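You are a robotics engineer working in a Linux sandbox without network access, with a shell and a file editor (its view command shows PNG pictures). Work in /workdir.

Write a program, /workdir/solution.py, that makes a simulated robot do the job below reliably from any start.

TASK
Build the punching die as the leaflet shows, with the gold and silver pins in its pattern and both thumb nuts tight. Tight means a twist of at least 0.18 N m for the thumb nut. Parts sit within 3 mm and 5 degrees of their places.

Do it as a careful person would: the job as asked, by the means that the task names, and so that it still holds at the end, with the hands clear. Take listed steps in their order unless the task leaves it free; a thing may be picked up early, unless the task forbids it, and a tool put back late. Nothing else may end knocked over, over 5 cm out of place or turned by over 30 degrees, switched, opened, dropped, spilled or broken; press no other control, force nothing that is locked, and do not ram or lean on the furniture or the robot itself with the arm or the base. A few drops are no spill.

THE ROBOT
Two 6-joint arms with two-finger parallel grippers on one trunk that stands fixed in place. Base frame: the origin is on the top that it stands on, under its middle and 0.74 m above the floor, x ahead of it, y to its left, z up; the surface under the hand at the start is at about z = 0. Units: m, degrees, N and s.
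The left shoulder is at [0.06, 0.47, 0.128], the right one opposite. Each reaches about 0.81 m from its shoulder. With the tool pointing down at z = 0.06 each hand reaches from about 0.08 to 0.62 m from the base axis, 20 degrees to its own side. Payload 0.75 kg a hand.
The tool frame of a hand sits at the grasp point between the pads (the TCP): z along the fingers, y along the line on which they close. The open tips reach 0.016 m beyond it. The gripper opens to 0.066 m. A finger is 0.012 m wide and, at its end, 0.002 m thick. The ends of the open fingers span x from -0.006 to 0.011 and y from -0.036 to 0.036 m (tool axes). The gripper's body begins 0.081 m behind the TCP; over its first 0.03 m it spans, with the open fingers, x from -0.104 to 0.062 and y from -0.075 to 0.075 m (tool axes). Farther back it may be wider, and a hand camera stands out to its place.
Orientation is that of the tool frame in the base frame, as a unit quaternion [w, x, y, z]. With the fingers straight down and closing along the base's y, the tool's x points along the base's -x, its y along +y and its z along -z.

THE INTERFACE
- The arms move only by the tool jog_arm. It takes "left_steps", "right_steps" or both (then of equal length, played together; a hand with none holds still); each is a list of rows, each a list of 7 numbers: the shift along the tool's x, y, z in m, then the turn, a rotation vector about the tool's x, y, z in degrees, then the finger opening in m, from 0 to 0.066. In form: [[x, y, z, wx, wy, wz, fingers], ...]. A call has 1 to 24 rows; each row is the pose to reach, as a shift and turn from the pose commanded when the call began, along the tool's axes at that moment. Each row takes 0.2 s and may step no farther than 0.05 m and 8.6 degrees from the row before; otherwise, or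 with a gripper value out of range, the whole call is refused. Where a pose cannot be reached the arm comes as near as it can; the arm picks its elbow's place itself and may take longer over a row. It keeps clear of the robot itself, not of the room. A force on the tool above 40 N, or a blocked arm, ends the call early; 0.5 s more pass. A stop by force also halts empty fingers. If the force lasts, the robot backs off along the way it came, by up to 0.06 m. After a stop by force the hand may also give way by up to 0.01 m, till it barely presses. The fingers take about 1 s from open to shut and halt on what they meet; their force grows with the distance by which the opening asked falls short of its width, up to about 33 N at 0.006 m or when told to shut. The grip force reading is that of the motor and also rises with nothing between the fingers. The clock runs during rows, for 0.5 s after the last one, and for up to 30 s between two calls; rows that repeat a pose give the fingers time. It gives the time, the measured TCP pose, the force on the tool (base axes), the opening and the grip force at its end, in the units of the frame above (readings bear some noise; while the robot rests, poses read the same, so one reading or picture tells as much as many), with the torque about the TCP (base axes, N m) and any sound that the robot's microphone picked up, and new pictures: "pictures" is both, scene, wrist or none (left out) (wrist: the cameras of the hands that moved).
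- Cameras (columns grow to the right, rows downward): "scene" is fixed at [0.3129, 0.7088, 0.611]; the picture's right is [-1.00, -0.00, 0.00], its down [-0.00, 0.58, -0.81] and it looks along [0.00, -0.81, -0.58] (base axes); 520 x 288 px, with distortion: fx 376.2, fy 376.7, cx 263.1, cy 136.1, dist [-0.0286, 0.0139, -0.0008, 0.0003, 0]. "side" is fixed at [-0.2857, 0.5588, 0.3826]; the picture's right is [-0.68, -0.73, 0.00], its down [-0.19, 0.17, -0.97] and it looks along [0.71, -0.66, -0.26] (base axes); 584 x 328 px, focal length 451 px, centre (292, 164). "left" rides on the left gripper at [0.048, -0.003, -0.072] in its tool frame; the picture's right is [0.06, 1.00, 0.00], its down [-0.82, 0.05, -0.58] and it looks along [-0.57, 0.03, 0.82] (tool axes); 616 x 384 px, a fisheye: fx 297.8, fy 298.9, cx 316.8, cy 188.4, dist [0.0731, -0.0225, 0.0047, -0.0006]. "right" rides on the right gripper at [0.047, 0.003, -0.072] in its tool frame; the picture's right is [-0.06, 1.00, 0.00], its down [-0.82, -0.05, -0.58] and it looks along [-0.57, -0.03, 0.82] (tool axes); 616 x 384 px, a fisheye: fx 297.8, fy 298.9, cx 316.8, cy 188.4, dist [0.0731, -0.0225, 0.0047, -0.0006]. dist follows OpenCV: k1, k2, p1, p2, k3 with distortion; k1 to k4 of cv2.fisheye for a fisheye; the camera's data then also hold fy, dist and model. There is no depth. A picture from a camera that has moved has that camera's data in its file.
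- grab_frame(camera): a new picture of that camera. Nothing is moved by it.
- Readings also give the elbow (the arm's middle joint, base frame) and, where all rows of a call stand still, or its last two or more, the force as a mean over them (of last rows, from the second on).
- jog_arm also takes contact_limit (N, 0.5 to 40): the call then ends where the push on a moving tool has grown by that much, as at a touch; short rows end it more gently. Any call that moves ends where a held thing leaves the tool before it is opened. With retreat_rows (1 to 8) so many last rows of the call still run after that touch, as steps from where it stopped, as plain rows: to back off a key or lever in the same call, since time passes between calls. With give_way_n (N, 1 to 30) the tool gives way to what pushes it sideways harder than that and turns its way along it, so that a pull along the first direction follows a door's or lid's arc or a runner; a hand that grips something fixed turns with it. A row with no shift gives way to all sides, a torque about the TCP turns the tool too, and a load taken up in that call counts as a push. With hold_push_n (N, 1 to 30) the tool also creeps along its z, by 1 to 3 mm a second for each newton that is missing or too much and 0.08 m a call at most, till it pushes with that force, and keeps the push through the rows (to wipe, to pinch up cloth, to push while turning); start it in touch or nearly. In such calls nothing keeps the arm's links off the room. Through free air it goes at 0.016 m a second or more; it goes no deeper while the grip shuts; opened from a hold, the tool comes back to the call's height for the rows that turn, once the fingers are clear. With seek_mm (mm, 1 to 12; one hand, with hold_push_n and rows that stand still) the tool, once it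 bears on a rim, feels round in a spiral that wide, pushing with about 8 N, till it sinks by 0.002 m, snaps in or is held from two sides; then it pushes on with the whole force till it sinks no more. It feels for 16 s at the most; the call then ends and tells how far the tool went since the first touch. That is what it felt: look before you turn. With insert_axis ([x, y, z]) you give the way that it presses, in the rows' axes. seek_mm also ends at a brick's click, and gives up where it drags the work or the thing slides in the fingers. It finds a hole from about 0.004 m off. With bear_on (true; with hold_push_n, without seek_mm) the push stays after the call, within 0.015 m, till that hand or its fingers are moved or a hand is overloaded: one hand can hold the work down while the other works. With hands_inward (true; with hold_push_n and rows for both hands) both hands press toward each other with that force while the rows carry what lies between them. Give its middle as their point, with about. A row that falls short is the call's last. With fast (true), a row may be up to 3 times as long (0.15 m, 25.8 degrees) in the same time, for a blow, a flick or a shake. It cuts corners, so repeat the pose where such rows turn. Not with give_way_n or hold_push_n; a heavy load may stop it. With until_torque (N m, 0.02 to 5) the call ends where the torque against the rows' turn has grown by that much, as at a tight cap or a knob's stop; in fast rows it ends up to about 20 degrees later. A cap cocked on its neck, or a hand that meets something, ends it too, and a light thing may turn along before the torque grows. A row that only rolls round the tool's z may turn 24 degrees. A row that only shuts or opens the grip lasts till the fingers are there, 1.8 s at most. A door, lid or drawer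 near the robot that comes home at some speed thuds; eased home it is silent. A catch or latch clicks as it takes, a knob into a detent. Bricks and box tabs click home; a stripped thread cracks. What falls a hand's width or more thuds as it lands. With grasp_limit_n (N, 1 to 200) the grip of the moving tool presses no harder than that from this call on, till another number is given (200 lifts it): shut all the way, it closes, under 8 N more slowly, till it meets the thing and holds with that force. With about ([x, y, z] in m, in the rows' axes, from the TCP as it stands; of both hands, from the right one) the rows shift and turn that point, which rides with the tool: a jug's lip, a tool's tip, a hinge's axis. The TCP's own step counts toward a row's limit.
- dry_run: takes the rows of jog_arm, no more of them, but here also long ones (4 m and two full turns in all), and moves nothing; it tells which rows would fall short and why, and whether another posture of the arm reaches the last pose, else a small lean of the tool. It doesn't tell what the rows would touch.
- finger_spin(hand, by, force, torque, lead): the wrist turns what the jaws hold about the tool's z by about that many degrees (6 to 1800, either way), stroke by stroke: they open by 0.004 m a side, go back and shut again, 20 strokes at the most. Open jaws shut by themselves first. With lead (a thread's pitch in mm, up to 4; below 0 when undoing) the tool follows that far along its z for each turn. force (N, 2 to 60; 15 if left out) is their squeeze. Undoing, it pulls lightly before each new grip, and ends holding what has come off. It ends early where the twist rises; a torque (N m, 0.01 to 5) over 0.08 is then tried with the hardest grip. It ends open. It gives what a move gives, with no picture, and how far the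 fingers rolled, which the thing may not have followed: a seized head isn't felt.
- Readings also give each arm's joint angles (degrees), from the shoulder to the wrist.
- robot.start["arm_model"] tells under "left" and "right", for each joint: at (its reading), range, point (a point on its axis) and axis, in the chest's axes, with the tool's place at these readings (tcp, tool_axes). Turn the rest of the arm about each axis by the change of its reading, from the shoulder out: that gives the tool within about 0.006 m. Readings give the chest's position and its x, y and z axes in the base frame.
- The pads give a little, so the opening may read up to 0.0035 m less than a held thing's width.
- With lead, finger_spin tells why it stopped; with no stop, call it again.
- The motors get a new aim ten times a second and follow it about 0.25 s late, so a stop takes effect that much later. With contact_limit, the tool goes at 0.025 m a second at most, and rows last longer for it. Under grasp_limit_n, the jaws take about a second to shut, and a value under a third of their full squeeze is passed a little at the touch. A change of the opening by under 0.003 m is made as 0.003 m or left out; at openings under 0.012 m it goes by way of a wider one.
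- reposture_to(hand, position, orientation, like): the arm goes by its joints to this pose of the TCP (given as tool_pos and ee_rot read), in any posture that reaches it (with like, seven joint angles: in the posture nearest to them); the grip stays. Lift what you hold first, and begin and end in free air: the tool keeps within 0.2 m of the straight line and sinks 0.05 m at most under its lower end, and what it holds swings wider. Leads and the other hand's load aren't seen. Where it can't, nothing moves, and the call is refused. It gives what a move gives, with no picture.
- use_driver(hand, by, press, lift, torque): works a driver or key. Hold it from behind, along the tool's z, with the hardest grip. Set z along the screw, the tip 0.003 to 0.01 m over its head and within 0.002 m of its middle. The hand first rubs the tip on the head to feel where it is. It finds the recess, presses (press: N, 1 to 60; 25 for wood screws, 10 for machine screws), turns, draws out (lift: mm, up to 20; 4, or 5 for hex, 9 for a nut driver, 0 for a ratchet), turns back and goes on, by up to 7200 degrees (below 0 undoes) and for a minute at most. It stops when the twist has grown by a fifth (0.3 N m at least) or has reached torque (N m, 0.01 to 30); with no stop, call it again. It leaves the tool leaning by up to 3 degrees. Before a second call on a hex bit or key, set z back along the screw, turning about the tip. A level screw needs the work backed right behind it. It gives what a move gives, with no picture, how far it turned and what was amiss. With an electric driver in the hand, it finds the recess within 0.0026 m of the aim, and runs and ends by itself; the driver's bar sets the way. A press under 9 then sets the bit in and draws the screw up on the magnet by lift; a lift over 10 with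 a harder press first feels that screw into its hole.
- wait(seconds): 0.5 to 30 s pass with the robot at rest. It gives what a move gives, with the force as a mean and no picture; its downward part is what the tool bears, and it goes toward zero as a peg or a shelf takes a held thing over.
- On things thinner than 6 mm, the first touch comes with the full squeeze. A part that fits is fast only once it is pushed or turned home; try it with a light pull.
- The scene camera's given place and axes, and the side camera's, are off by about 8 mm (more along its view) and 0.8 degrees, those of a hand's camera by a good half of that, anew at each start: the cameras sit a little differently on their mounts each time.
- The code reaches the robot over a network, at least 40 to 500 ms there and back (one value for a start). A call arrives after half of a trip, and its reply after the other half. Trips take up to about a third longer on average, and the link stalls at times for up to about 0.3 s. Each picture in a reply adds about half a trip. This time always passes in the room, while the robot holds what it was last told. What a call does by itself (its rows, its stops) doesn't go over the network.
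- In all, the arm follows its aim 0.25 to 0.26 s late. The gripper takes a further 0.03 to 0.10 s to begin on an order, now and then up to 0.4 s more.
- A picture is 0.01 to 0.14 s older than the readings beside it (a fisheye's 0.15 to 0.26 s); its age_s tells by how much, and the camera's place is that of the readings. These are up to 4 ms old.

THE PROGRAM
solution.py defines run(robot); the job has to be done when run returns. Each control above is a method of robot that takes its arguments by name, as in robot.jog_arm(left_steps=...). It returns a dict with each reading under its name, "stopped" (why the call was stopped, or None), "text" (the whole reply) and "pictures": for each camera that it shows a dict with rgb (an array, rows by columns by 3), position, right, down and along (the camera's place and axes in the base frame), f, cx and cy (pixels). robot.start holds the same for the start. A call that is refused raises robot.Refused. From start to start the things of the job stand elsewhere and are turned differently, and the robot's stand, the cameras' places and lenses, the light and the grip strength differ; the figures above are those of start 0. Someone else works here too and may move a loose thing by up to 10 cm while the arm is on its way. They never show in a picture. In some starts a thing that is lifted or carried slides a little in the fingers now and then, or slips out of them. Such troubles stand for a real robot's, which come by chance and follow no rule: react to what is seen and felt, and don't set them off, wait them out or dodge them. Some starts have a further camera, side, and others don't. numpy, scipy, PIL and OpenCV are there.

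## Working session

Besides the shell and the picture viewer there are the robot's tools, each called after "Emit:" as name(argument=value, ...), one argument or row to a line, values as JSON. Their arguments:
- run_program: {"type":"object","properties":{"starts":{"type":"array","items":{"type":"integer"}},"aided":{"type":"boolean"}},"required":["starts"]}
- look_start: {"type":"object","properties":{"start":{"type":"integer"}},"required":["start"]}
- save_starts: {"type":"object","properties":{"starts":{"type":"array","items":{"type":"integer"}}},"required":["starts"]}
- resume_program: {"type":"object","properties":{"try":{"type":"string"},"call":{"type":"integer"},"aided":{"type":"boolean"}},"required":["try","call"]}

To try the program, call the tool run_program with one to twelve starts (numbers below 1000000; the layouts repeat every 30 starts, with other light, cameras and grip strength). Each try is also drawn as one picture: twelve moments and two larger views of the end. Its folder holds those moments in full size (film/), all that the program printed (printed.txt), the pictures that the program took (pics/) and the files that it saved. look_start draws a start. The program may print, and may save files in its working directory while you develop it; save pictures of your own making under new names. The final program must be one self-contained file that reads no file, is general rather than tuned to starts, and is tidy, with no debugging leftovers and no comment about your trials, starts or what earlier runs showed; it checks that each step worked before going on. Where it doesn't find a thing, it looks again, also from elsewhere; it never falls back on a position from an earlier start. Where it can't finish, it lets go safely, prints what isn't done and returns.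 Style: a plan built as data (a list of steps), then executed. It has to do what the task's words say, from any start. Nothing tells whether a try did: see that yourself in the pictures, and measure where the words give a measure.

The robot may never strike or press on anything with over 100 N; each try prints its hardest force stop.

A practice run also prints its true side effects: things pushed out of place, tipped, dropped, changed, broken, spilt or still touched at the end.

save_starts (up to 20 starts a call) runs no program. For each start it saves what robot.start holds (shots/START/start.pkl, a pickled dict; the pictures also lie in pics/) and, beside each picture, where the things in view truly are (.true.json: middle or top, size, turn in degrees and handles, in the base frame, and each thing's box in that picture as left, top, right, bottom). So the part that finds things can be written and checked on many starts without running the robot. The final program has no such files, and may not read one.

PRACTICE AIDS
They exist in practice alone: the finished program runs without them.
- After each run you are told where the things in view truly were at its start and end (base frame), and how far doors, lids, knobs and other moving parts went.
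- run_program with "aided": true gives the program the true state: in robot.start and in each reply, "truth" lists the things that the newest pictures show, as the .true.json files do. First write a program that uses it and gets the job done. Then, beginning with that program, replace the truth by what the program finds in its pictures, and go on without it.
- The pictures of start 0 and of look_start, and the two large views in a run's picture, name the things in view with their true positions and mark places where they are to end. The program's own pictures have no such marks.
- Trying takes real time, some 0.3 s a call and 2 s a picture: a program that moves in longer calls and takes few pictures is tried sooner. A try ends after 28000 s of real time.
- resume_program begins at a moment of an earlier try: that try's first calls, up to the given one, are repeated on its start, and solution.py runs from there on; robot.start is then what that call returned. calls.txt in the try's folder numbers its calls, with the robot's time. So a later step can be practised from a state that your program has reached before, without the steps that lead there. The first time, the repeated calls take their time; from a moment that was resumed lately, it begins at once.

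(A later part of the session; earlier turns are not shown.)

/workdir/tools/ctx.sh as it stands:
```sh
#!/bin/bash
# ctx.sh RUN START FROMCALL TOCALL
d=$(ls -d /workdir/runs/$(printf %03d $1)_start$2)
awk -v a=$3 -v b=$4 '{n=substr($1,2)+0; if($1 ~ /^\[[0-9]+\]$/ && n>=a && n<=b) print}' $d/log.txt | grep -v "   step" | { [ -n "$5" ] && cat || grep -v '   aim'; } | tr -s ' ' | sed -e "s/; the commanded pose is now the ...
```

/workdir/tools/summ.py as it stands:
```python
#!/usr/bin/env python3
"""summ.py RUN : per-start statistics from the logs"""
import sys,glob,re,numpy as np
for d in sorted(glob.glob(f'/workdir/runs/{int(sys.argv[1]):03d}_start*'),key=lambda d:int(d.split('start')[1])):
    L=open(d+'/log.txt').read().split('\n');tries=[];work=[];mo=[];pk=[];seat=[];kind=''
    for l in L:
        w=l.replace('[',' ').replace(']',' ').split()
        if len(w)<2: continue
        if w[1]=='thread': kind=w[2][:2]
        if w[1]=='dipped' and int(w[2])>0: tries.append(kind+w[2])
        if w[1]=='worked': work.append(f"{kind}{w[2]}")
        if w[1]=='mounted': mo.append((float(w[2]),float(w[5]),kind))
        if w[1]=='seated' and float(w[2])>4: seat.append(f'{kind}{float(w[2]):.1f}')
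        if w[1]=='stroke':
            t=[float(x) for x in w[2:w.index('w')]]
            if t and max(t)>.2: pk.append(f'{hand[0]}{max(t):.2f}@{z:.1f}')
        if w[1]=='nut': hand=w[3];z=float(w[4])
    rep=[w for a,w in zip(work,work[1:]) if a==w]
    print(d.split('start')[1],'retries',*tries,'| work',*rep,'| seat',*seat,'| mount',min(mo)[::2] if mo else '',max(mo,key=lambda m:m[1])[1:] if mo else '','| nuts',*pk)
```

View /workdir/v/m1.png

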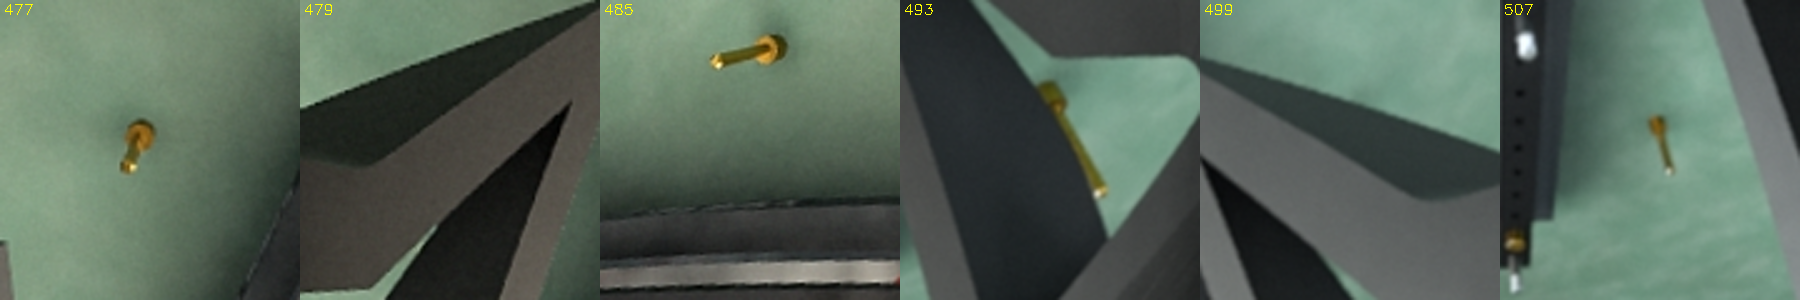

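```bash
cd /workdir; cat dev/survey.py | head -30; (timeout 560 python3 dev/survey.py '036_start1*' > /tmp/sv.txt 2>&1 &); timeout 560 python3 dev/dry.py 0 5 > /tmp/dry.txt 2>&1; sleep 100; tail -5 /tmp/dry.txt | cut -c1-200; tail -40 /tmp/sv.txt | cut -c1-200
```

```text
"""replay the spot() calls of the survey; compare with the map at the start of step 10"""
exec(open('/workdir/dev/off.py').read())
import time
for d in [d for pat in sys.argv[1:] for d in sorted(glob.glob('/workdir/runs/'+pat))]:
    r=str(int(d.split('/')[-1][:3]))+'/'+d.split('start')[1];F=fits(r);f=open(d+'/checks.pkl','rb');C={}
    try:
        while True: c=pickle.load(f);C[c[0]]=c
    except EOFError: pass
    ref=Job(Fake(_S0));_load(ref,pickle.loads(zlib.decompress(base64.b64decode(C[10][2]))));seen=set();out=[]
    for n,e in F.items():
        if e['call']>C[10][1] or not e['things'] or e['things'][0] in seen: continue
        job,v,th=recall(r,e);t=th[0];seen.add(e['things'][0])
        for m in th: m.known=False
        t.offset=shift();t0=time.time();ok=job.spot(v,t,.6);R=ref.world.frames[e['things'][0]]
        x=untwist(inverse(R.pose())@t.pose());out.append(f'{t.kind.name[:5]} {"" if ok else "NO "}{x[0]:.0f},{x[1]:.0f},{x[5]:.0f}')
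    print(r,' | '.join(out),flush=True)
0 ok 709 199 1304 [(6.4, 'thread pressure bar '), (8.3, 'pick thumb nut right')] ['209.88   0.35  -', '209.89   0.35  -', '209.88   0.37  -']
5 ok 712 199 1320 [(6.5, 'thread pressure bar '), (8.4, 'thread silver pin le')] ['209.88   0.35  -', '209.89   0.35  -', '209.89   0.37  -']
36/137 die 8,12,3 | guide 4,-2,1 | pin c 2,-3,1 | press 2,-3,1 | rack 4,8,1 | tray 3,3,1
36/142 die 8,10,4 | guide 2,-3,0 | pin c 1,-2,0 | press 1,-2,0 | rack 4,4,-0 | tray 0,-1,0
36/143 die 8,-2,-1 | guide 1,2,0 | pin c 1,2,0 | press -0,2,0 | rack 5,4,-0 | tray 1,-0,0
36/146 die 1,0,0 | guide NO 501,-65,-154 | pin c -0,-1,0 | press -0,-1,0 | rack 1,3,0 | tray -0,-2,-0
36/147 die 1,-12,-5 | guide 0,1,0 | pin c 1,1,0 | press -0,2,0 | rack 2,1,-0 | tray -1,-2,-0
36/148 die 1,-2,-1 | guide -0,-1,0 | pin c -0,-1,0 | press 1,-1,0 | rack 1,0,0 | tray 1,-0,-0
36/149 die 1,15,4 | guide -3,3,1 | pin c -1,4,1 | press -1,5,1 | rack 3,8,1 | tray 3,4,1
36/150 die -8,-15,-5 | guide 1,-5,-1 | pin c -1,-3,-1 | press 1,-4,-1 | rack -4,-4,-1 | tray -3,-3,-0
36/151 die -0,13,4 | guide 3,0,1 | pin c 2,-1,1 | press 2,-2,1 | rack 4,7,1 | tray 2,4,1
36/152 die -5,0,0 | guide -2,3,-0 | pin c -1,2,-0 | press -2,1,-0 | rack -2,-3,-0 | tray 0,-5,-1
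36/153 die 2,9,4 | guide -1,0,-0 | pin c -1,0,-0 | press -2,-0,-0 | rack -0,-2,-0 | tray -1,-3,-1
36/154 die -6,2,0 | guide -0,3,-0 | pin c -1,1,-0 | press -1,1,-0 | rack -2,-2,-0 | tray -1,-2,-0
```

```bash
cd /workdir && grep -A12 'STEP 3 ' runs/036_start146/log.txt | cut -c1-120; ./build.py
```

```text
[26] STEP 3 find right guide bar 1 t 55.8 real 51.16 10:12:28
[29]  fit#23 guide :0.32 prior 1.6 n 323
[31]  fit#24 guide :0.31 prior 1.1 n 311
[31]  fit#25 guide :0.88 prior 1.1 n 172
[33]  fit#26 guide :0.73 prior 0.8 n 384
[33]  fit#27 guide :0.31 prior 2.4 n 370
[33] STEP 4 find right pin carrier 1 t 76.5 real 66.77 10:12:43
[35]  fit#28 pin ca:0.87 prior 1.2 n 301
[35] STEP 5 find right pressure bar 1 t 80.4 real 70.51 10:12:47
[37]  fit#29 pressu:0.73 prior 1.0 n 252
[37]  fit#30 pressu:0.42 prior 3.2 n 152
[37] STEP 6 find right rack 2 t 83.0 real 74.4 10:12:51
[39]  fit#31 rack:0.95 gold p:0.84 gold p:0.87 gold p:0.92 gold p:0.84 gold p:0.90 gold p:0.88 gold p:0.87 gold p:0.89 p
```

Emit:
run_program(
  starts=[238,239,240,241,242,243,244,245,246,247,248,249],
)

```text
start 238: the program ran to its end; ended at 1530 s after 959 calls; force stops 0; side effects: none; picture: runs/047_start238/film.png
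truly, at the start (base frame, m): guide bar middle [0.291, -0.278, 0.019], turned -3.0 degrees; pin carrier middle [0.285, -0.386, 0.016], turned -3.0 degrees; pressure bar middle [0.288, -0.333, 0.016], turned -3.0 degrees; long punch pin middle [0.445, 0.054, 0.032], turned -101.0 degrees; short punch pin middle [0.453, 0.089, 0.03], turned -101.0 degrees; long punch pin middle [0.438, 0.018, 0.032], turned -101.0 degrees; short punch pin middle [0.431, -0.017, 0.03], turned -101.0 degrees; short punch pin middle [0.41, -0.123, 0.03], turned -101.0 degrees; long punch pin middle [0.424, -0.052, 0.032], turned -101.0 degrees; short punch pin middle [0.402, -0.158, 0.03], turned -101.0 degrees; long punch pin middle [0.417, -0.088, 0.032], turned -101.0 degrees; brass spacer middle [0.232, 0.292, 0.021], turned -108.0 degrees; urethane buffer middle [0.289, 0.273, 0.02], turned -108.0 degrees; brass spacer middle [0.213, 0.235, 0.021], turned -108.0 degrees; urethane buffer middle [0.27, 0.216, 0.02], turned -108.0 degrees; thumb nut middle [0.346, 0.254, 0.017], turned 72.0 degrees
truly, at the end (base frame, m): guide bar middle [0.296, -0.025, 0.03], turned 90.0 degrees; pin carrier middle [0.297, -0.025, 0.061], turned 90.0 degrees; pressure bar middle [0.296, -0.026, 0.078], turned 90.0 degrees; long punch pin middle [0.297, 0.064, 0.049], turned -120.0 degrees; short punch pin middle [0.297, 0.038, 0.051], turned -120.0 degrees; long punch pin middle [0.297, 0.013, 0.049], turned -105.0 degrees; short punch pin middle [0.297, -0.013, 0.051], turned -120.0 degrees; short punch pin middle [0.297, -0.038, 0.051], turned -90.0 degrees; long punch pin middle [0.297, -0.064, 0.049], turned -89.0 degrees; short punch pin middle [0.297, -0.089, 0.051], turned -90.0 degrees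; long punch pin middle [0.297, -0.114, 0.049], turned -89.0 degrees; brass spacer middle [0.297, 0.097, 0.02], turned -120.0 degrees; urethane buffer middle [0.297, 0.097, 0.046], turned -135.0 degrees; brass spacer middle [0.296, -0.148, 0.02], turned -154.0 degrees; urethane buffer middle [0.297, -0.147, 0.047], turned -155.0 degrees; thumb nut middle [0.297, 0.097, 0.089], turned -82.0 degrees
all steps done 959 1530.2

start 239: the program ran to its end; ended at 1762 s after 894 calls; force stops 0; side effects: none; picture: runs/047_start239/film.png
truly, at the start (base frame, m): guide bar middle [0.354, -0.249, 0.019], turned 18.0 degrees; pin carrier middle [0.387, -0.352, 0.016], turned 18.0 degrees; pressure bar middle [0.371, -0.301, 0.016], turned 18.0 degrees; long punch pin middle [0.415, 0.067, 0.032], turned -96.0 degrees; short punch pin middle [0.419, 0.103, 0.03], turned -96.0 degrees; long punch pin middle [0.412, 0.031, 0.032], turned -96.0 degrees; short punch pin middle [0.408, -0.005, 0.03], turned -96.0 degrees; short punch pin middle [0.397, -0.112, 0.03], turned -96.0 degrees; long punch pin middle [0.405, -0.041, 0.032], turned -96.0 degrees; short punch pin middle [0.394, -0.148, 0.03], turned -96.0 degrees; long punch pin middle [0.401, -0.076, 0.032], turned -96.0 degrees; brass spacer middle [0.281, 0.26, 0.021], turned -95.0 degrees; urethane buffer middle [0.341, 0.255, 0.02], turned -95.0 degrees; brass spacer middle [0.276, 0.2, 0.021], turned -95.0 degrees; urethane buffer middle [0.336, 0.195, 0.02], turned -95.0 degrees; thumb nut middle [0.401, 0.25, 0.017], turned 85.0 degrees
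truly, at the end (base frame, m): guide bar middle [0.297, -0.025, 0.03], turned 90.0 degrees; pin carrier middle [0.297, -0.025, 0.061], turned 90.0 degrees; pressure bar middle [0.296, -0.025, 0.078], turned 90.0 degrees; long punch pin middle [0.296, 0.064, 0.049], turned -105.0 degrees; short punch pin middle [0.297, 0.039, 0.051], turned -120.0 degrees; long punch pin middle [0.297, 0.013, 0.049], turned -105.0 degrees; short punch pin middle [0.298, -0.012, 0.051], turned -135.0 degrees; short punch pin middle [0.298, -0.037, 0.051], turned -75.0 degrees; long punch pin middle [0.298, -0.063, 0.049], turned -91.0 degrees; short punch pin middle [0.298, -0.088, 0.051], turned -75.0 degrees; long punch pin middle [0.298, -0.114, 0.049], turned -77.0 degrees; brass spacer middle [0.296, 0.097, 0.02], turned -104.0 degrees; urethane buffer middle [0.297, 0.097, 0.046], turned -120.0 degrees; brass spacer middle [0.297, -0.147, 0.02], turned -148.0 degrees; urethane buffer middle [0.297, -0.147, 0.047], turned -135.0 degrees; thumb nut middle [0.297, 0.097, 0.089], turned -142.0 degrees
all steps done 894 1761.6

start 240: the program ran to its end; ended at 1578 s after 942 calls; force stops 0; side effects: none; picture: runs/047_start240/film.png
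truly, at the start (base frame, m): guide bar middle [0.398, -0.254, 0.019], turned 13.0 degrees; pin carrier middle [0.423, -0.359, 0.016], turned 13.0 degrees; pressure bar middle [0.411, -0.307, 0.016], turned 13.0 degrees; long punch pin middle [0.442, 0.046, 0.032], turned -85.0 degrees; short punch pin middle [0.439, 0.082, 0.03], turned -85.0 degrees; long punch pin middle [0.445, 0.01, 0.032], turned -85.0 degrees; short punch pin middle [0.448, -0.026, 0.03], turned -85.0 degrees; short punch pin middle [0.456, -0.133, 0.03], turned -85.0 degrees; long punch pin middle [0.451, -0.062, 0.032], turned -85.0 degrees; short punch pin middle [0.459, -0.169, 0.03], turned -85.0 degrees; long punch pin middle [0.454, -0.098, 0.032], turned -85.0 degrees; brass spacer middle [0.353, 0.231, 0.021], turned -84.0 degrees; urethane buffer middle [0.413, 0.237, 0.02], turned -84.0 degrees; brass spacer middle [0.359, 0.172, 0.021], turned -84.0 degrees; urethane buffer middle [0.419, 0.178, 0.02], turned -84.0 degrees; thumb nut middle [0.473, 0.243, 0.017], turned 96.0 degrees
truly, at the end (base frame, m): guide bar middle [0.297, -0.025, 0.03], turned 90.0 degrees; pin carrier middle [0.297, -0.026, 0.061], turned 90.0 degrees; pressure bar middle [0.296, -0.026, 0.078], turned 90.0 degrees; long punch pin middle [0.297, 0.063, 0.049], turned -90.0 degrees; short punch pin middle [0.297, 0.038, 0.051], turned -104.0 degrees; long punch pin middle [0.297, 0.012, 0.049], turned -91.0 degrees; short punch pin middle [0.297, -0.013, 0.051], turned -105.0 degrees; short punch pin middle [0.297, -0.038, 0.051], turned -75.0 degrees; long punch pin middle [0.297, -0.064, 0.049], turned -75.0 degrees; short punch pin middle [0.297, -0.089, 0.051], turned -60.0 degrees; long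 punch pin middle [0.297, -0.114, 0.049], turned -75.0 degrees; brass spacer middle [0.297, 0.097, 0.02], turned -104.0 degrees; urethane buffer middle [0.297, 0.097, 0.046], turned -105.0 degrees; brass spacer middle [0.297, -0.148, 0.02], turned -121.0 degrees; urethane buffer middle [0.297, -0.147, 0.047], turned -135.0 degrees; thumb nut middle [0.297, 0.097, 0.089], turned -141.0 degrees
all steps done 942 1578.0

start 241: the program ran to its end; ended at 1553 s after 905 calls; force stops 0; side effects: none; picture: runs/047_start241/film.png
truly, at the start (base frame, m): guide bar middle [0.341, -0.289, 0.019], turned -26.0 degrees; pin carrier middle [0.293, -0.386, 0.016], turned -26.0 degrees; pressure bar middle [0.317, -0.338, 0.016], turned -26.0 degrees; long punch pin middle [0.399, 0.08, 0.032], turned -84.0 degrees; short punch pin middle [0.396, 0.116, 0.03], turned -84.0 degrees; long punch pin middle [0.403, 0.045, 0.032], turned -84.0 degrees; short punch pin middle [0.407, 0.009, 0.03], turned -84.0 degrees; short punch pin middle [0.418, -0.099, 0.03], turned -84.0 degrees; long punch pin middle [0.41, -0.027, 0.032], turned -84.0 degrees; short punch pin middle [0.421, -0.134, 0.03], turned -84.0 degrees; long punch pin middle [0.414, -0.063, 0.032], turned -84.0 degrees; brass spacer middle [0.265, 0.296, 0.021], turned -114.0 degrees; urethane buffer middle [0.32, 0.272, 0.02], turned -114.0 degrees; brass spacer middle [0.241, 0.242, 0.021], turned -114.0 degrees; urethane buffer middle [0.295, 0.217, 0.02], turned -114.0 degrees; thumb nut middle [0.375, 0.247, 0.017], turned 66.0 degrees
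truly, at the end (base frame, m): guide bar middle [0.297, -0.025, 0.03], turned 90.0 degrees; pin carrier middle [0.297, -0.025, 0.061], turned 90.0 degrees; pressure bar middle [0.296, -0.025, 0.078], turned 90.0 degrees; long punch pin middle [0.297, 0.064, 0.049], turned -91.0 degrees; short punch pin middle [0.297, 0.038, 0.051], turned -105.0 degrees; long punch pin middle [0.297, 0.013, 0.049], turned -90.0 degrees; long punch pin middle [0.297, -0.063, 0.049], turned -75.0 degrees; brass spacer middle [0.297, 0.097, 0.02], turned -132.0 degrees; urethane buffer middle [0.297, 0.097, 0.046], turned -134.0 degrees; brass spacer middle [0.297, -0.147, 0.02], turned -149.0 degrees; urethane buffer middle [0.297, -0.147, 0.047], turned -179.0 degrees; thumb nut middle [0.297, 0.097, 0.089], turned -163.0 degrees; thumb nut middle [0.297, -0.147, 0.09], turned 45.0 degrees; binding disc middle [0.276, 0.401, 0.026], turned -90.0 degrees; binding disc middle [0.276, 0.439, 0.026], turned -90.0 degrees; binding disc middle [0.276, 0.363, 0.026], turned -90.0 degrees
all steps done 905 1553.0

start 242: the program ran to its end; ended at 1508 s after 946 calls; force stops 0; side effects: none; picture: runs/047_start242/film.png
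truly, at the start (base frame, m): guide bar middle [0.304, -0.231, 0.019], turned -5.0 degrees; pin carrier middle [0.295, -0.339, 0.016], turned -5.0 degrees; pressure bar middle [0.3, -0.286, 0.016], turned -5.0 degrees; long punch pin middle [0.442, 0.075, 0.032], turned -105.0 degrees; short punch pin middle [0.452, 0.109, 0.03], turned -105.0 degrees; long punch pin middle [0.433, 0.04, 0.032], turned -105.0 degrees; short punch pin middle [0.424, 0.005, 0.03], turned -105.0 degrees; short punch pin middle [0.396, -0.099, 0.03], turned -105.0 degrees; long punch pin middle [0.415, -0.03, 0.032], turned -105.0 degrees; short punch pin middle [0.387, -0.134, 0.03], turned -105.0 degrees; long punch pin middle [0.406, -0.065, 0.032], turned -105.0 degrees; brass spacer middle [0.193, 0.288, 0.021], turned -114.0 degrees; urethane buffer middle [0.248, 0.264, 0.02], turned -114.0 degrees; brass spacer middle [0.169, 0.233, 0.021], turned -114.0 degrees; urethane buffer middle [0.224, 0.209, 0.02], turned -114.0 degrees; thumb nut middle [0.303, 0.24, 0.017], turned 66.0 degrees
truly, at the end (base frame, m): guide bar middle [0.297, -0.025, 0.03], turned 90.0 degrees; pin carrier middle [0.297, -0.025, 0.061], turned 90.0 degrees; pressure bar middle [0.297, -0.025, 0.078], turned 90.0 degrees; long punch pin middle [0.297, 0.064, 0.049], turned -120.0 degrees; short punch pin middle [0.297, 0.038, 0.051], turned -135.0 degrees; long punch pin middle [0.296, 0.013, 0.049], turned -121.0 degrees; short punch pin middle [0.297, -0.013, 0.051], turned -150.0 degrees; short punch pin middle [0.297, -0.038, 0.051], turned -89.0 degrees; long punch pin middle [0.296, -0.063, 0.049], turned -88.0 degrees; short punch pin middle [0.297, -0.089, 0.051], turned -90.0 degrees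; long punch pin middle [0.297, -0.114, 0.049], turned -88.0 degrees; brass spacer middle [0.297, 0.097, 0.02], turned -120.0 degrees; urethane buffer middle [0.297, 0.097, 0.047], turned -134.0 degrees; brass spacer middle [0.297, -0.147, 0.02], turned -135.0 degrees; urethane buffer middle [0.297, -0.148, 0.047], turned -152.0 degrees; thumb nut middle [0.297, 0.097, 0.089], turned -128.0 degrees
all steps done 946 1508.2

start 243: the program ran to its end; ended at 1459 s after 944 calls; force stops 0; side effects: none; picture: runs/047_start243/film.png
truly, at the start (base frame, m): guide bar middle [0.367, -0.282, 0.019], turned -15.0 degrees; pin carrier middle [0.339, -0.387, 0.016], turned -15.0 degrees; pressure bar middle [0.353, -0.335, 0.016], turned -15.0 degrees; long punch pin middle [0.453, 0.035, 0.032], turned -99.0 degrees; short punch pin middle [0.458, 0.071, 0.03], turned -99.0 degrees; long punch pin middle [0.447, 0.0, 0.032], turned -99.0 degrees; short punch pin middle [0.441, -0.036, 0.03], turned -99.0 degrees; short punch pin middle [0.424, -0.143, 0.03], turned -99.0 degrees; long punch pin middle [0.436, -0.071, 0.032], turned -99.0 degrees; short punch pin middle [0.419, -0.178, 0.03], turned -99.0 degrees; long punch pin middle [0.43, -0.107, 0.032], turned -99.0 degrees; brass spacer middle [0.254, 0.239, 0.021], turned -93.0 degrees; urethane buffer middle [0.314, 0.236, 0.02], turned -93.0 degrees; brass spacer middle [0.251, 0.179, 0.021], turned -93.0 degrees; urethane buffer middle [0.311, 0.176, 0.02], turned -93.0 degrees; thumb nut middle [0.374, 0.233, 0.017], turned 87.0 degrees
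truly, at the end (base frame, m): guide bar middle [0.297, -0.025, 0.03], turned 90.0 degrees; pin carrier middle [0.297, -0.025, 0.061], turned 90.0 degrees; pressure bar middle [0.296, -0.025, 0.078], turned 90.0 degrees; long punch pin middle [0.296, 0.063, 0.049], turned -105.0 degrees; short punch pin middle [0.297, 0.038, 0.051], turned -135.0 degrees; long punch pin middle [0.297, 0.012, 0.049], turned -105.0 degrees; short punch pin middle [0.297, -0.013, 0.051], turned -135.0 degrees; short punch pin middle [0.297, -0.038, 0.051], turned -60.0 degrees; long punch pin middle [0.297, -0.063, 0.049], turned -75.0 degrees; short punch pin middle [0.297, -0.089, 0.051], turned -60.0 degrees; long punch pin middle [0.297, -0.114, 0.049], turned -90.0 degrees; brass spacer middle [0.297, 0.097, 0.02], turned -105.0 degrees; urethane buffer middle [0.297, 0.097, 0.046], turned -105.0 degrees; brass spacer middle [0.297, -0.147, 0.02], turned -121.0 degrees; urethane buffer middle [0.297, -0.147, 0.047], turned -135.0 degrees; thumb nut middle [0.297, 0.097, 0.089], turned -147.0 degrees
all steps done 944 1458.8

start 244: the program ran to its end; ended at 1838 s after 900 calls; force stops 0; side effects: none; picture: runs/047_start244/film.png
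truly, at the start (base frame, m): guide bar middle [0.342, -0.237, 0.019], turned -4.0 degrees; pin carrier middle [0.334, -0.345, 0.016], turned -4.0 degrees; pressure bar middle [0.338, -0.292, 0.016], turned -4.0 degrees; long punch pin middle [0.381, 0.054, 0.032], turned -81.0 degrees; short punch pin middle [0.375, 0.09, 0.03], turned -81.0 degrees; long punch pin middle [0.386, 0.019, 0.032], turned -81.0 degrees; short punch pin middle [0.392, -0.017, 0.03], turned -81.0 degrees; short punch pin middle [0.408, -0.124, 0.03], turned -81.0 degrees; long punch pin middle [0.397, -0.053, 0.032], turned -81.0 degrees; short punch pin middle [0.414, -0.159, 0.03], turned -81.0 degrees; long punch pin middle [0.403, -0.088, 0.032], turned -81.0 degrees; brass spacer middle [0.367, 0.225, 0.021], turned -74.0 degrees; urethane buffer middle [0.425, 0.242, 0.02], turned -74.0 degrees; brass spacer middle [0.383, 0.168, 0.021], turned -74.0 degrees; urethane buffer middle [0.441, 0.184, 0.02], turned -74.0 degrees; thumb nut middle [0.483, 0.258, 0.017], turned 106.0 degrees
truly, at the end (base frame, m): guide bar middle [0.297, -0.025, 0.03], turned 90.0 degrees; pin carrier middle [0.297, -0.025, 0.061], turned 90.0 degrees; pressure bar middle [0.296, -0.026, 0.078], turned 90.0 degrees; long punch pin middle [0.296, 0.064, 0.049], turned -89.0 degrees; short punch pin middle [0.297, 0.039, 0.051], turned -92.0 degrees; long punch pin middle [0.296, 0.013, 0.049], turned -91.0 degrees; short punch pin middle [0.296, -0.012, 0.051], turned -105.0 degrees; short punch pin middle [0.297, -0.038, 0.051], turned -60.0 degrees; long punch pin middle [0.297, -0.063, 0.049], turned -75.0 degrees; short punch pin middle [0.297, -0.088, 0.051], turned -59.0 degrees; long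 punch pin middle [0.297, -0.114, 0.049], turned -59.0 degrees; brass spacer middle [0.297, 0.098, 0.02], turned -93.0 degrees; urethane buffer middle [0.297, 0.097, 0.047], turned -105.0 degrees; brass spacer middle [0.297, -0.147, 0.02], turned 155.0 degrees; urethane buffer middle [0.297, -0.147, 0.047], turned -143.0 degrees; thumb nut middle [0.297, 0.097, 0.089], turned -103.0 degrees
all steps done 900 1838.1

start 245: the program ran to its end; ended at 1642 s after 934 calls; force stops 0; side effects: none; picture: runs/047_start245/film.png
truly, at the start (base frame, m): guide bar middle [0.296, -0.259, 0.019], turned -22.0 degrees; pin carrier middle [0.256, -0.36, 0.016], turned -22.0 degrees; pressure bar middle [0.275, -0.31, 0.016], turned -22.0 degrees; long punch pin middle [0.421, 0.059, 0.032], turned -73.0 degrees; short punch pin middle [0.411, 0.093, 0.03], turned -73.0 degrees; long punch pin middle [0.432, 0.024, 0.032], turned -73.0 degrees; short punch pin middle [0.442, -0.01, 0.03], turned -73.0 degrees; short punch pin middle [0.473, -0.113, 0.03], turned -73.0 degrees; long punch pin middle [0.452, -0.045, 0.032], turned -73.0 degrees; short punch pin middle [0.484, -0.148, 0.03], turned -73.0 degrees; long punch pin middle [0.463, -0.079, 0.032], turned -73.0 degrees; brass spacer middle [0.392, 0.264, 0.021], turned -110.0 degrees; urethane buffer middle [0.449, 0.243, 0.02], turned -110.0 degrees; brass spacer middle [0.372, 0.208, 0.021], turned -110.0 degrees; urethane buffer middle [0.428, 0.187, 0.02], turned -110.0 degrees; thumb nut middle [0.505, 0.223, 0.017], turned 70.0 degrees
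truly, at the end (base frame, m): guide bar middle [0.297, -0.025, 0.03], turned 90.0 degrees; pin carrier middle [0.297, -0.025, 0.061], turned 90.0 degrees; pressure bar middle [0.297, -0.024, 0.078], turned 90.0 degrees; long punch pin middle [0.297, 0.064, 0.049], turned -90.0 degrees; short punch pin middle [0.297, 0.038, 0.051], turned -105.0 degrees; long punch pin middle [0.297, 0.013, 0.049], turned -90.0 degrees; short punch pin middle [0.298, -0.013, 0.051], turned -105.0 degrees; short punch pin middle [0.297, -0.038, 0.051], turned -14.0 degrees; long punch pin middle [0.297, -0.063, 0.049], turned -60.0 degrees; short punch pin middle [0.298, -0.089, 0.051], turned -30.0 degrees; long punch pin middle [0.298, -0.114, 0.049], turned -61.0 degrees; brass spacer middle [0.297, 0.097, 0.02], turned -132.0 degrees; urethane buffer middle [0.297, 0.097, 0.047], turned -170.0 degrees; brass spacer middle [0.297, -0.147, 0.02], turned -158.0 degrees; urethane buffer middle [0.297, -0.147, 0.047], turned -178.0 degrees; thumb nut middle [0.297, 0.097, 0.089], turned -139.0 degrees
all steps done 934 1642.0

start 246: the program ran to its end; ended at 1659 s after 935 calls; force stops 0; side effects: none; picture: runs/047_start246/film.png
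truly, at the start (base frame, m): guide bar middle [0.325, -0.217, 0.019], turned 7.0 degrees; pin carrier middle [0.337, -0.324, 0.016], turned 7.0 degrees; pressure bar middle [0.331, -0.271, 0.016], turned 7.0 degrees; long punch pin middle [0.418, 0.07, 0.032], turned -92.0 degrees; short punch pin middle [0.419, 0.106, 0.03], turned -92.0 degrees; long punch pin middle [0.417, 0.034, 0.032], turned -92.0 degrees; short punch pin middle [0.416, -0.002, 0.03], turned -92.0 degrees; short punch pin middle [0.413, -0.109, 0.03], turned -92.0 degrees; long punch pin middle [0.415, -0.038, 0.032], turned -92.0 degrees; short punch pin middle [0.412, -0.145, 0.03], turned -92.0 degrees; long punch pin middle [0.414, -0.074, 0.032], turned -92.0 degrees; brass spacer middle [0.374, 0.293, 0.021], turned -119.0 degrees; urethane buffer middle [0.427, 0.264, 0.02], turned -119.0 degrees; brass spacer middle [0.345, 0.24, 0.021], turned -119.0 degrees; urethane buffer middle [0.398, 0.211, 0.02], turned -119.0 degrees; thumb nut middle [0.479, 0.235, 0.017], turned 61.0 degrees
truly, at the end (base frame, m): guide bar middle [0.297, -0.025, 0.03], turned 90.0 degrees; pin carrier middle [0.297, -0.024, 0.061], turned 90.0 degrees; pressure bar middle [0.297, -0.024, 0.078], turned 90.0 degrees; long punch pin middle [0.297, 0.065, 0.049], turned -105.0 degrees; short punch pin middle [0.298, 0.039, 0.051], turned -105.0 degrees; long punch pin middle [0.298, 0.014, 0.049], turned -105.0 degrees; short punch pin middle [0.298, -0.011, 0.051], turned -122.0 degrees; short punch pin middle [0.298, -0.037, 0.051], turned -75.0 degrees; long punch pin middle [0.298, -0.062, 0.049], turned -90.0 degrees; short punch pin middle [0.298, -0.087, 0.051], turned -75.0 degrees; long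 punch pin middle [0.298, -0.113, 0.049], turned -75.0 degrees; urethane buffer middle [0.297, 0.098, 0.046], turned -150.0 degrees; urethane buffer middle [0.297, -0.147, 0.047], turned -164.0 degrees; thumb nut middle [0.297, 0.097, 0.089], turned -170.0 degrees; thumb nut middle [0.297, -0.147, 0.089], turned 59.0 degrees; binding disc middle [0.276, 0.401, 0.026], turned -90.0 degrees
all steps done 935 1658.8

start 247: the program ran to its end; ended at 1525 s after 911 calls; force stops 0; side effects: none; picture: runs/047_start247/film.png
truly, at the start (base frame, m): guide bar middle [0.357, -0.27, 0.019], turned -19.0 degrees; pin carrier middle [0.322, -0.373, 0.016], turned -19.0 degrees; pressure bar middle [0.339, -0.322, 0.016], turned -19.0 degrees; long punch pin middle [0.44, 0.039, 0.032], turned -90.0 degrees; short punch pin middle [0.44, 0.075, 0.03], turned -90.0 degrees; long punch pin middle [0.441, 0.003, 0.032], turned -90.0 degrees; short punch pin middle [0.441, -0.033, 0.03], turned -90.0 degrees; short punch pin middle [0.442, -0.141, 0.03], turned -90.0 degrees; long punch pin middle [0.441, -0.069, 0.032], turned -90.0 degrees; short punch pin middle [0.442, -0.177, 0.03], turned -90.0 degrees; long punch pin middle [0.441, -0.105, 0.032], turned -90.0 degrees; brass spacer middle [0.403, 0.21, 0.021], turned -92.0 degrees; urethane buffer middle [0.463, 0.207, 0.02], turned -92.0 degrees; brass spacer middle [0.4, 0.15, 0.021], turned -92.0 degrees; urethane buffer middle [0.46, 0.147, 0.02], turned -92.0 degrees; thumb nut middle [0.523, 0.205, 0.017], turned 88.0 degrees
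truly, at the end (base frame, m): guide bar middle [0.297, -0.026, 0.03], turned 90.0 degrees; pin carrier middle [0.297, -0.025, 0.061], turned 90.0 degrees; pressure bar middle [0.296, -0.025, 0.078], turned 90.0 degrees; long punch pin middle [0.296, 0.064, 0.049], turned -105.0 degrees; short punch pin middle [0.297, 0.038, 0.051], turned -120.0 degrees; long punch pin middle [0.296, 0.013, 0.049], turned -105.0 degrees; short punch pin middle [0.297, -0.012, 0.051], turned -121.0 degrees; short punch pin middle [0.297, -0.038, 0.051], turned -75.0 degrees; long punch pin middle [0.297, -0.063, 0.049], turned -75.0 degrees; short punch pin middle [0.297, -0.089, 0.051], turned -58.0 degrees; long punch pin middle [0.297, -0.114, 0.049], turned -75.0 degrees; brass spacer middle [0.297, 0.097, 0.02], turned -121.0 degrees; urethane buffer middle [0.296, 0.097, 0.047], turned -120.0 degrees; brass spacer middle [0.297, -0.147, 0.02], turned -134.0 degrees; urethane buffer middle [0.297, -0.148, 0.047], turned -151.0 degrees; thumb nut middle [0.297, 0.097, 0.089], turned -129.0 degrees
all steps done 911 1524.5

start 248: the program ran to its end; ended at 1676 s after 903 calls; force stops 0; side effects: none; picture: runs/047_start248/film.png
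truly, at the start (base frame, m): guide bar middle [0.409, -0.243, 0.019], turned 10.0 degrees; pin carrier middle [0.429, -0.349, 0.016], turned 10.0 degrees; pressure bar middle [0.419, -0.297, 0.016], turned 10.0 degrees; long punch pin middle [0.424, 0.057, 0.032], turned -85.0 degrees; short punch pin middle [0.421, 0.093, 0.03], turned -85.0 degrees; long punch pin middle [0.427, 0.021, 0.032], turned -85.0 degrees; short punch pin middle [0.43, -0.015, 0.03], turned -85.0 degrees; short punch pin middle [0.438, -0.123, 0.03], turned -85.0 degrees; long punch pin middle [0.433, -0.051, 0.032], turned -85.0 degrees; short punch pin middle [0.441, -0.159, 0.03], turned -85.0 degrees; long punch pin middle [0.435, -0.087, 0.032], turned -85.0 degrees; brass spacer middle [0.394, 0.252, 0.021], turned -94.0 degrees; urethane buffer middle [0.454, 0.248, 0.02], turned -94.0 degrees; brass spacer middle [0.39, 0.192, 0.021], turned -94.0 degrees; urethane buffer middle [0.45, 0.188, 0.02], turned -94.0 degrees; thumb nut middle [0.514, 0.244, 0.017], turned 86.0 degrees
truly, at the end (base frame, m): guide bar middle [0.298, -0.025, 0.03], turned 90.0 degrees; pin carrier middle [0.297, -0.025, 0.061], turned 90.0 degrees; pressure bar middle [0.297, -0.025, 0.078], turned 90.0 degrees; long punch pin middle [0.297, 0.063, 0.049], turned -90.0 degrees; short punch pin middle [0.297, 0.038, 0.051], turned -90.0 degrees; long punch pin middle [0.297, 0.012, 0.049], turned -92.0 degrees; short punch pin middle [0.297, -0.013, 0.051], turned -105.0 degrees; short punch pin middle [0.297, -0.038, 0.051], turned -75.0 degrees; long punch pin middle [0.297, -0.063, 0.049], turned -75.0 degrees; short punch pin middle [0.297, -0.089, 0.051], turned -75.0 degrees; long punch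 pin middle [0.297, -0.114, 0.049], turned -74.0 degrees; brass spacer middle [0.298, 0.097, 0.02], turned -132.0 degrees; urethane buffer middle [0.297, 0.097, 0.046], turned -121.0 degrees; brass spacer middle [0.297, -0.147, 0.02], turned -134.0 degrees; urethane buffer middle [0.297, -0.147, 0.047], turned -151.0 degrees; thumb nut middle [0.297, 0.097, 0.089], turned -140.0 degrees
all steps done 903 1675.9

start 249: the program ran to its end; ended at 1395 s after 893 calls; force stops 0; side effects: none; picture: runs/047_start249/film.png
truly, at the start (base frame, m): guide bar middle [0.279, -0.278, 0.019], turned 13.0 degrees; pin carrier middle [0.303, -0.383, 0.016], turned 13.0 degrees; pressure bar middle [0.291, -0.332, 0.016], turned 13.0 degrees; long punch pin middle [0.376, 0.061, 0.032], turned -87.0 degrees; short punch pin middle [0.374, 0.097, 0.03], turned -87.0 degrees; long punch pin middle [0.378, 0.025, 0.032], turned -87.0 degrees; short punch pin middle [0.379, -0.011, 0.03], turned -87.0 degrees; short punch pin middle [0.385, -0.118, 0.03], turned -87.0 degrees; long punch pin middle [0.381, -0.046, 0.032], turned -87.0 degrees; short punch pin middle [0.387, -0.154, 0.03], turned -87.0 degrees; long punch pin middle [0.383, -0.082, 0.032], turned -87.0 degrees; brass spacer middle [0.22, 0.259, 0.021], turned -90.0 degrees; urethane buffer middle [0.28, 0.258, 0.02], turned -90.0 degrees; brass spacer middle [0.22, 0.199, 0.021], turned -90.0 degrees; urethane buffer middle [0.28, 0.198, 0.02], turned -90.0 degrees; thumb nut middle [0.34, 0.258, 0.017], turned 90.0 degrees
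truly, at the end (base frame, m): guide bar middle [0.297, -0.025, 0.03], turned 90.0 degrees; pin carrier middle [0.297, -0.025, 0.061], turned 90.0 degrees; pressure bar middle [0.296, -0.025, 0.078], turned 90.0 degrees; long punch pin middle [0.296, 0.063, 0.049], turned -90.0 degrees; short punch pin middle [0.297, 0.038, 0.051], turned -106.0 degrees; long punch pin middle [0.297, 0.013, 0.049], turned -90.0 degrees; long punch pin middle [0.297, -0.063, 0.049], turned -75.0 degrees; long punch pin middle [0.297, -0.115, 0.049], turned -75.0 degrees; brass spacer middle [0.297, 0.097, 0.02], turned -93.0 degrees; urethane buffer middle [0.296, 0.097, 0.046], turned -105.0 degrees; brass spacer middle [0.297, -0.147, 0.02], turned -106.0 degrees; urethane buffer middle [0.297, -0.147, 0.047], turned -124.0 degrees; thumb nut middle [0.297, 0.097, 0.089], turned -124.0 degrees; thumb nut middle [0.297, -0.147, 0.089], turned 86.0 degrees; binding disc middle [0.276, 0.401, 0.026], turned -90.0 degrees; binding disc middle [0.276, 0.439, 0.026], turned -90.0 degrees
all steps done 893 1394.9
```

```bash
cd /workdir; cp -r src src_v46; python3 tools/summ.py 47 | cut -c1-260; grep -H 'TROUBLE' runs/047_start*/log.txt | sed 's/runs.047_start//; s/.log.txt//' | cut -c1-150
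```

```text
238 retries | work pr81 | seat | mount (0.59, 'go') (1.69, 'go') | nuts l0.32@82.1 r0.32@82.5 l0.26@82.2
239 retries | work | seat | mount (0.58, 'bu') (1.51, 'go') | nuts l0.33@82.5 r0.32@81.9 l0.38@82.3
240 retries | work | seat | mount (0.53, 'bu') (1.87, 'go') | nuts l0.30@81.6 r0.33@82.2 l0.40@81.7
241 retries | work | seat | mount (0.67, 'bu') (2.0, 'go') | nuts l0.32@82.6 r0.31@82.6 l0.27@82.8
242 retries | work | seat | mount (0.65, 'bu') (0.86, 'go') | nuts l0.33@82.0 r0.35@82.7 l0.30@82.5
243 retries | work | seat | mount (0.62, 'bu') (0.85, 'si') | nuts l0.30@82.1 r0.31@82.5 l0.32@82.0
244 retries | work | seat go4.2 | mount (0.58, 'si') (1.73, 'si') | nuts l0.32@82.1 r0.31@83.6 l0.27@81.7
245 retries | work | seat | mount (0.61, 'si') (1.99, 'si') | nuts l0.31@82.1 r0.30@82.9 l0.35@81.9
246 retries | work | seat | mount (0.6, 'go') (2.22, 'si') | nuts l0.31@82.4 r0.33@82.7 l0.37@82.4
247 retries | work | seat | mount (0.62, 'si') (1.69, 'go') | nuts l0.30@82.3 r0.35@83.4 l0.28@82.2
248 retries | work | seat | mount (0.67, 'go') (1.65, 'go') | nuts l0.30@81.9 r0.32@82.8 l0.29@81.7
249 retries | work | seat | mount (0.62, 'bu') (1.46, 'go') | nuts l0.31@82.4 r0.32@82.4 l0.30@82.0
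238:[588] TROUBLE the left arm stopped early (stopped in row 4 (left hand): the held thing left the tool; the commanded pose is now the measured one)
238:[596] TROUBLE the thumb nut is not where it was
244:[108] TROUBLE the right arm stopped early (stopped in row 7 (right hand): the held thing left the tool; the commanded pose is now the measured one
244:[120] TROUBLE a place is beyond the reach of the left arm
245:[226] TROUBLE the left arm stopped early (stopped in row 5 (left hand): the held thing left the tool; the commanded pose is now the measured one)
247:[581] TROUBLE the left arm stopped early (stopped in row 6 (left hand): the held thing left the tool; the commanded pose is now the measured one)
```

View /workdir/runs/047_start249/film.png

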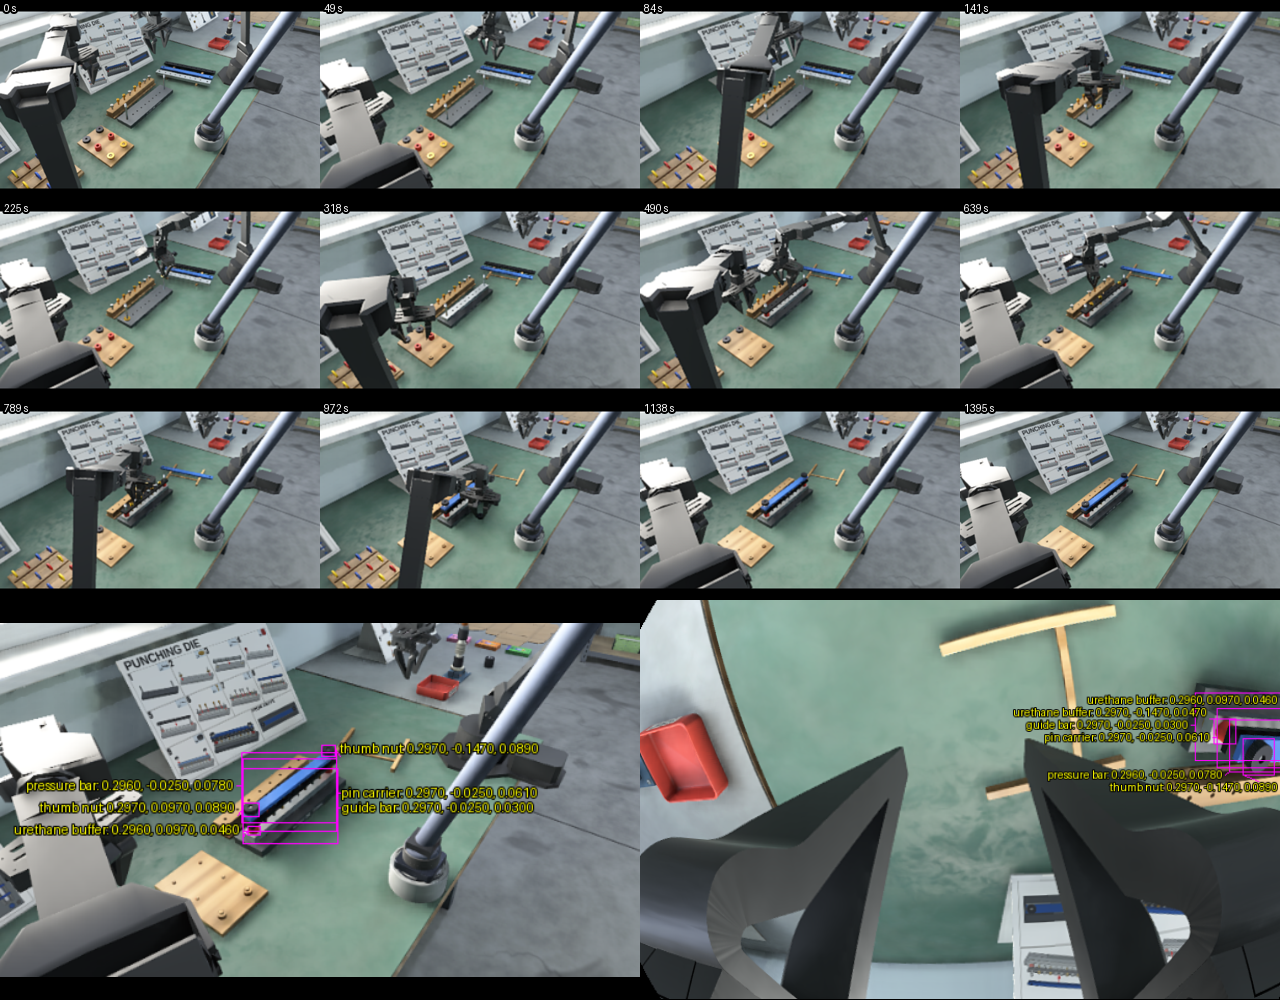

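```bash
cd /workdir && tools/ctx.sh 47 244 100 135 | grep -v 'fit#' | head -30; tools/ctx.sh 47 238 585 612 | grep -v 'fit#' | head -30
```

```text
[102] dip 6.77 told 4.77 left 2.4
[103] dip 6.77 told 7.18 left -0.34
[104] closed in [-0.09 -1.29 0.33 -0.08 0.22 -0.05]
[105] grip 23.0
[107] held [-0.03 -0.06 4.22] [-0.16 -0.05 -0.06] w 23.0
[107] thread spacer right 0.71 [ 53. 19. 102. -1. 62. 7.] 48.54
[108] TEXT
[108] TROUBLE the right arm stopped early (stopped in row 7 (right hand): the held thing left the tool)
[120] found again spacer [150.67 14.53 -0. 0. -0. 0.28]
[120] pick spacer right makeshift 15.07 [ 75. 33. 83. 10. 64. -80.] 70.57
[120] TROUBLE a place is beyond the reach of the left arm
[124] pick spacer right makeshift 15.07 [ 75. 33. 83. 10. 64. -80.] 70.57
[134] dip 7.42 told 5.42 left 2.37
[135] dip 7.42 told 7.79 left 0.01
[585] grip 26.1
[587] held [-2.52 0.04 8.89] [-0.6 0.03 0.21] w 26.1
[587] thread thumb nut left 0.61 [-58. 19. 87. -1. 73. 4.] 11.03
[588] TEXT
[588] TROUBLE the left arm stopped early (stopped in row 4 (left hand): the held thing left the tool)
[594] pick thumb nut left 0.14 [-37. 11. 116. -1. 52. -2.] 18.11
[596] TROUBLE the thumb nut is not where it was
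[604] found again thumb nut [317. 233.78 10. 0. 0. 0.35]
[604] pick thumb nut left 9.14 [-42. 10. 117. -1. 51. 4.] 5.0
[610] dip 14.57 told 12.57 left 3.26
[611] dip 14.57 told 15.83 left -1.36
[612] closed in [ 0.45 -0.02 1.25 0.2 -0.05 -0.25]
```

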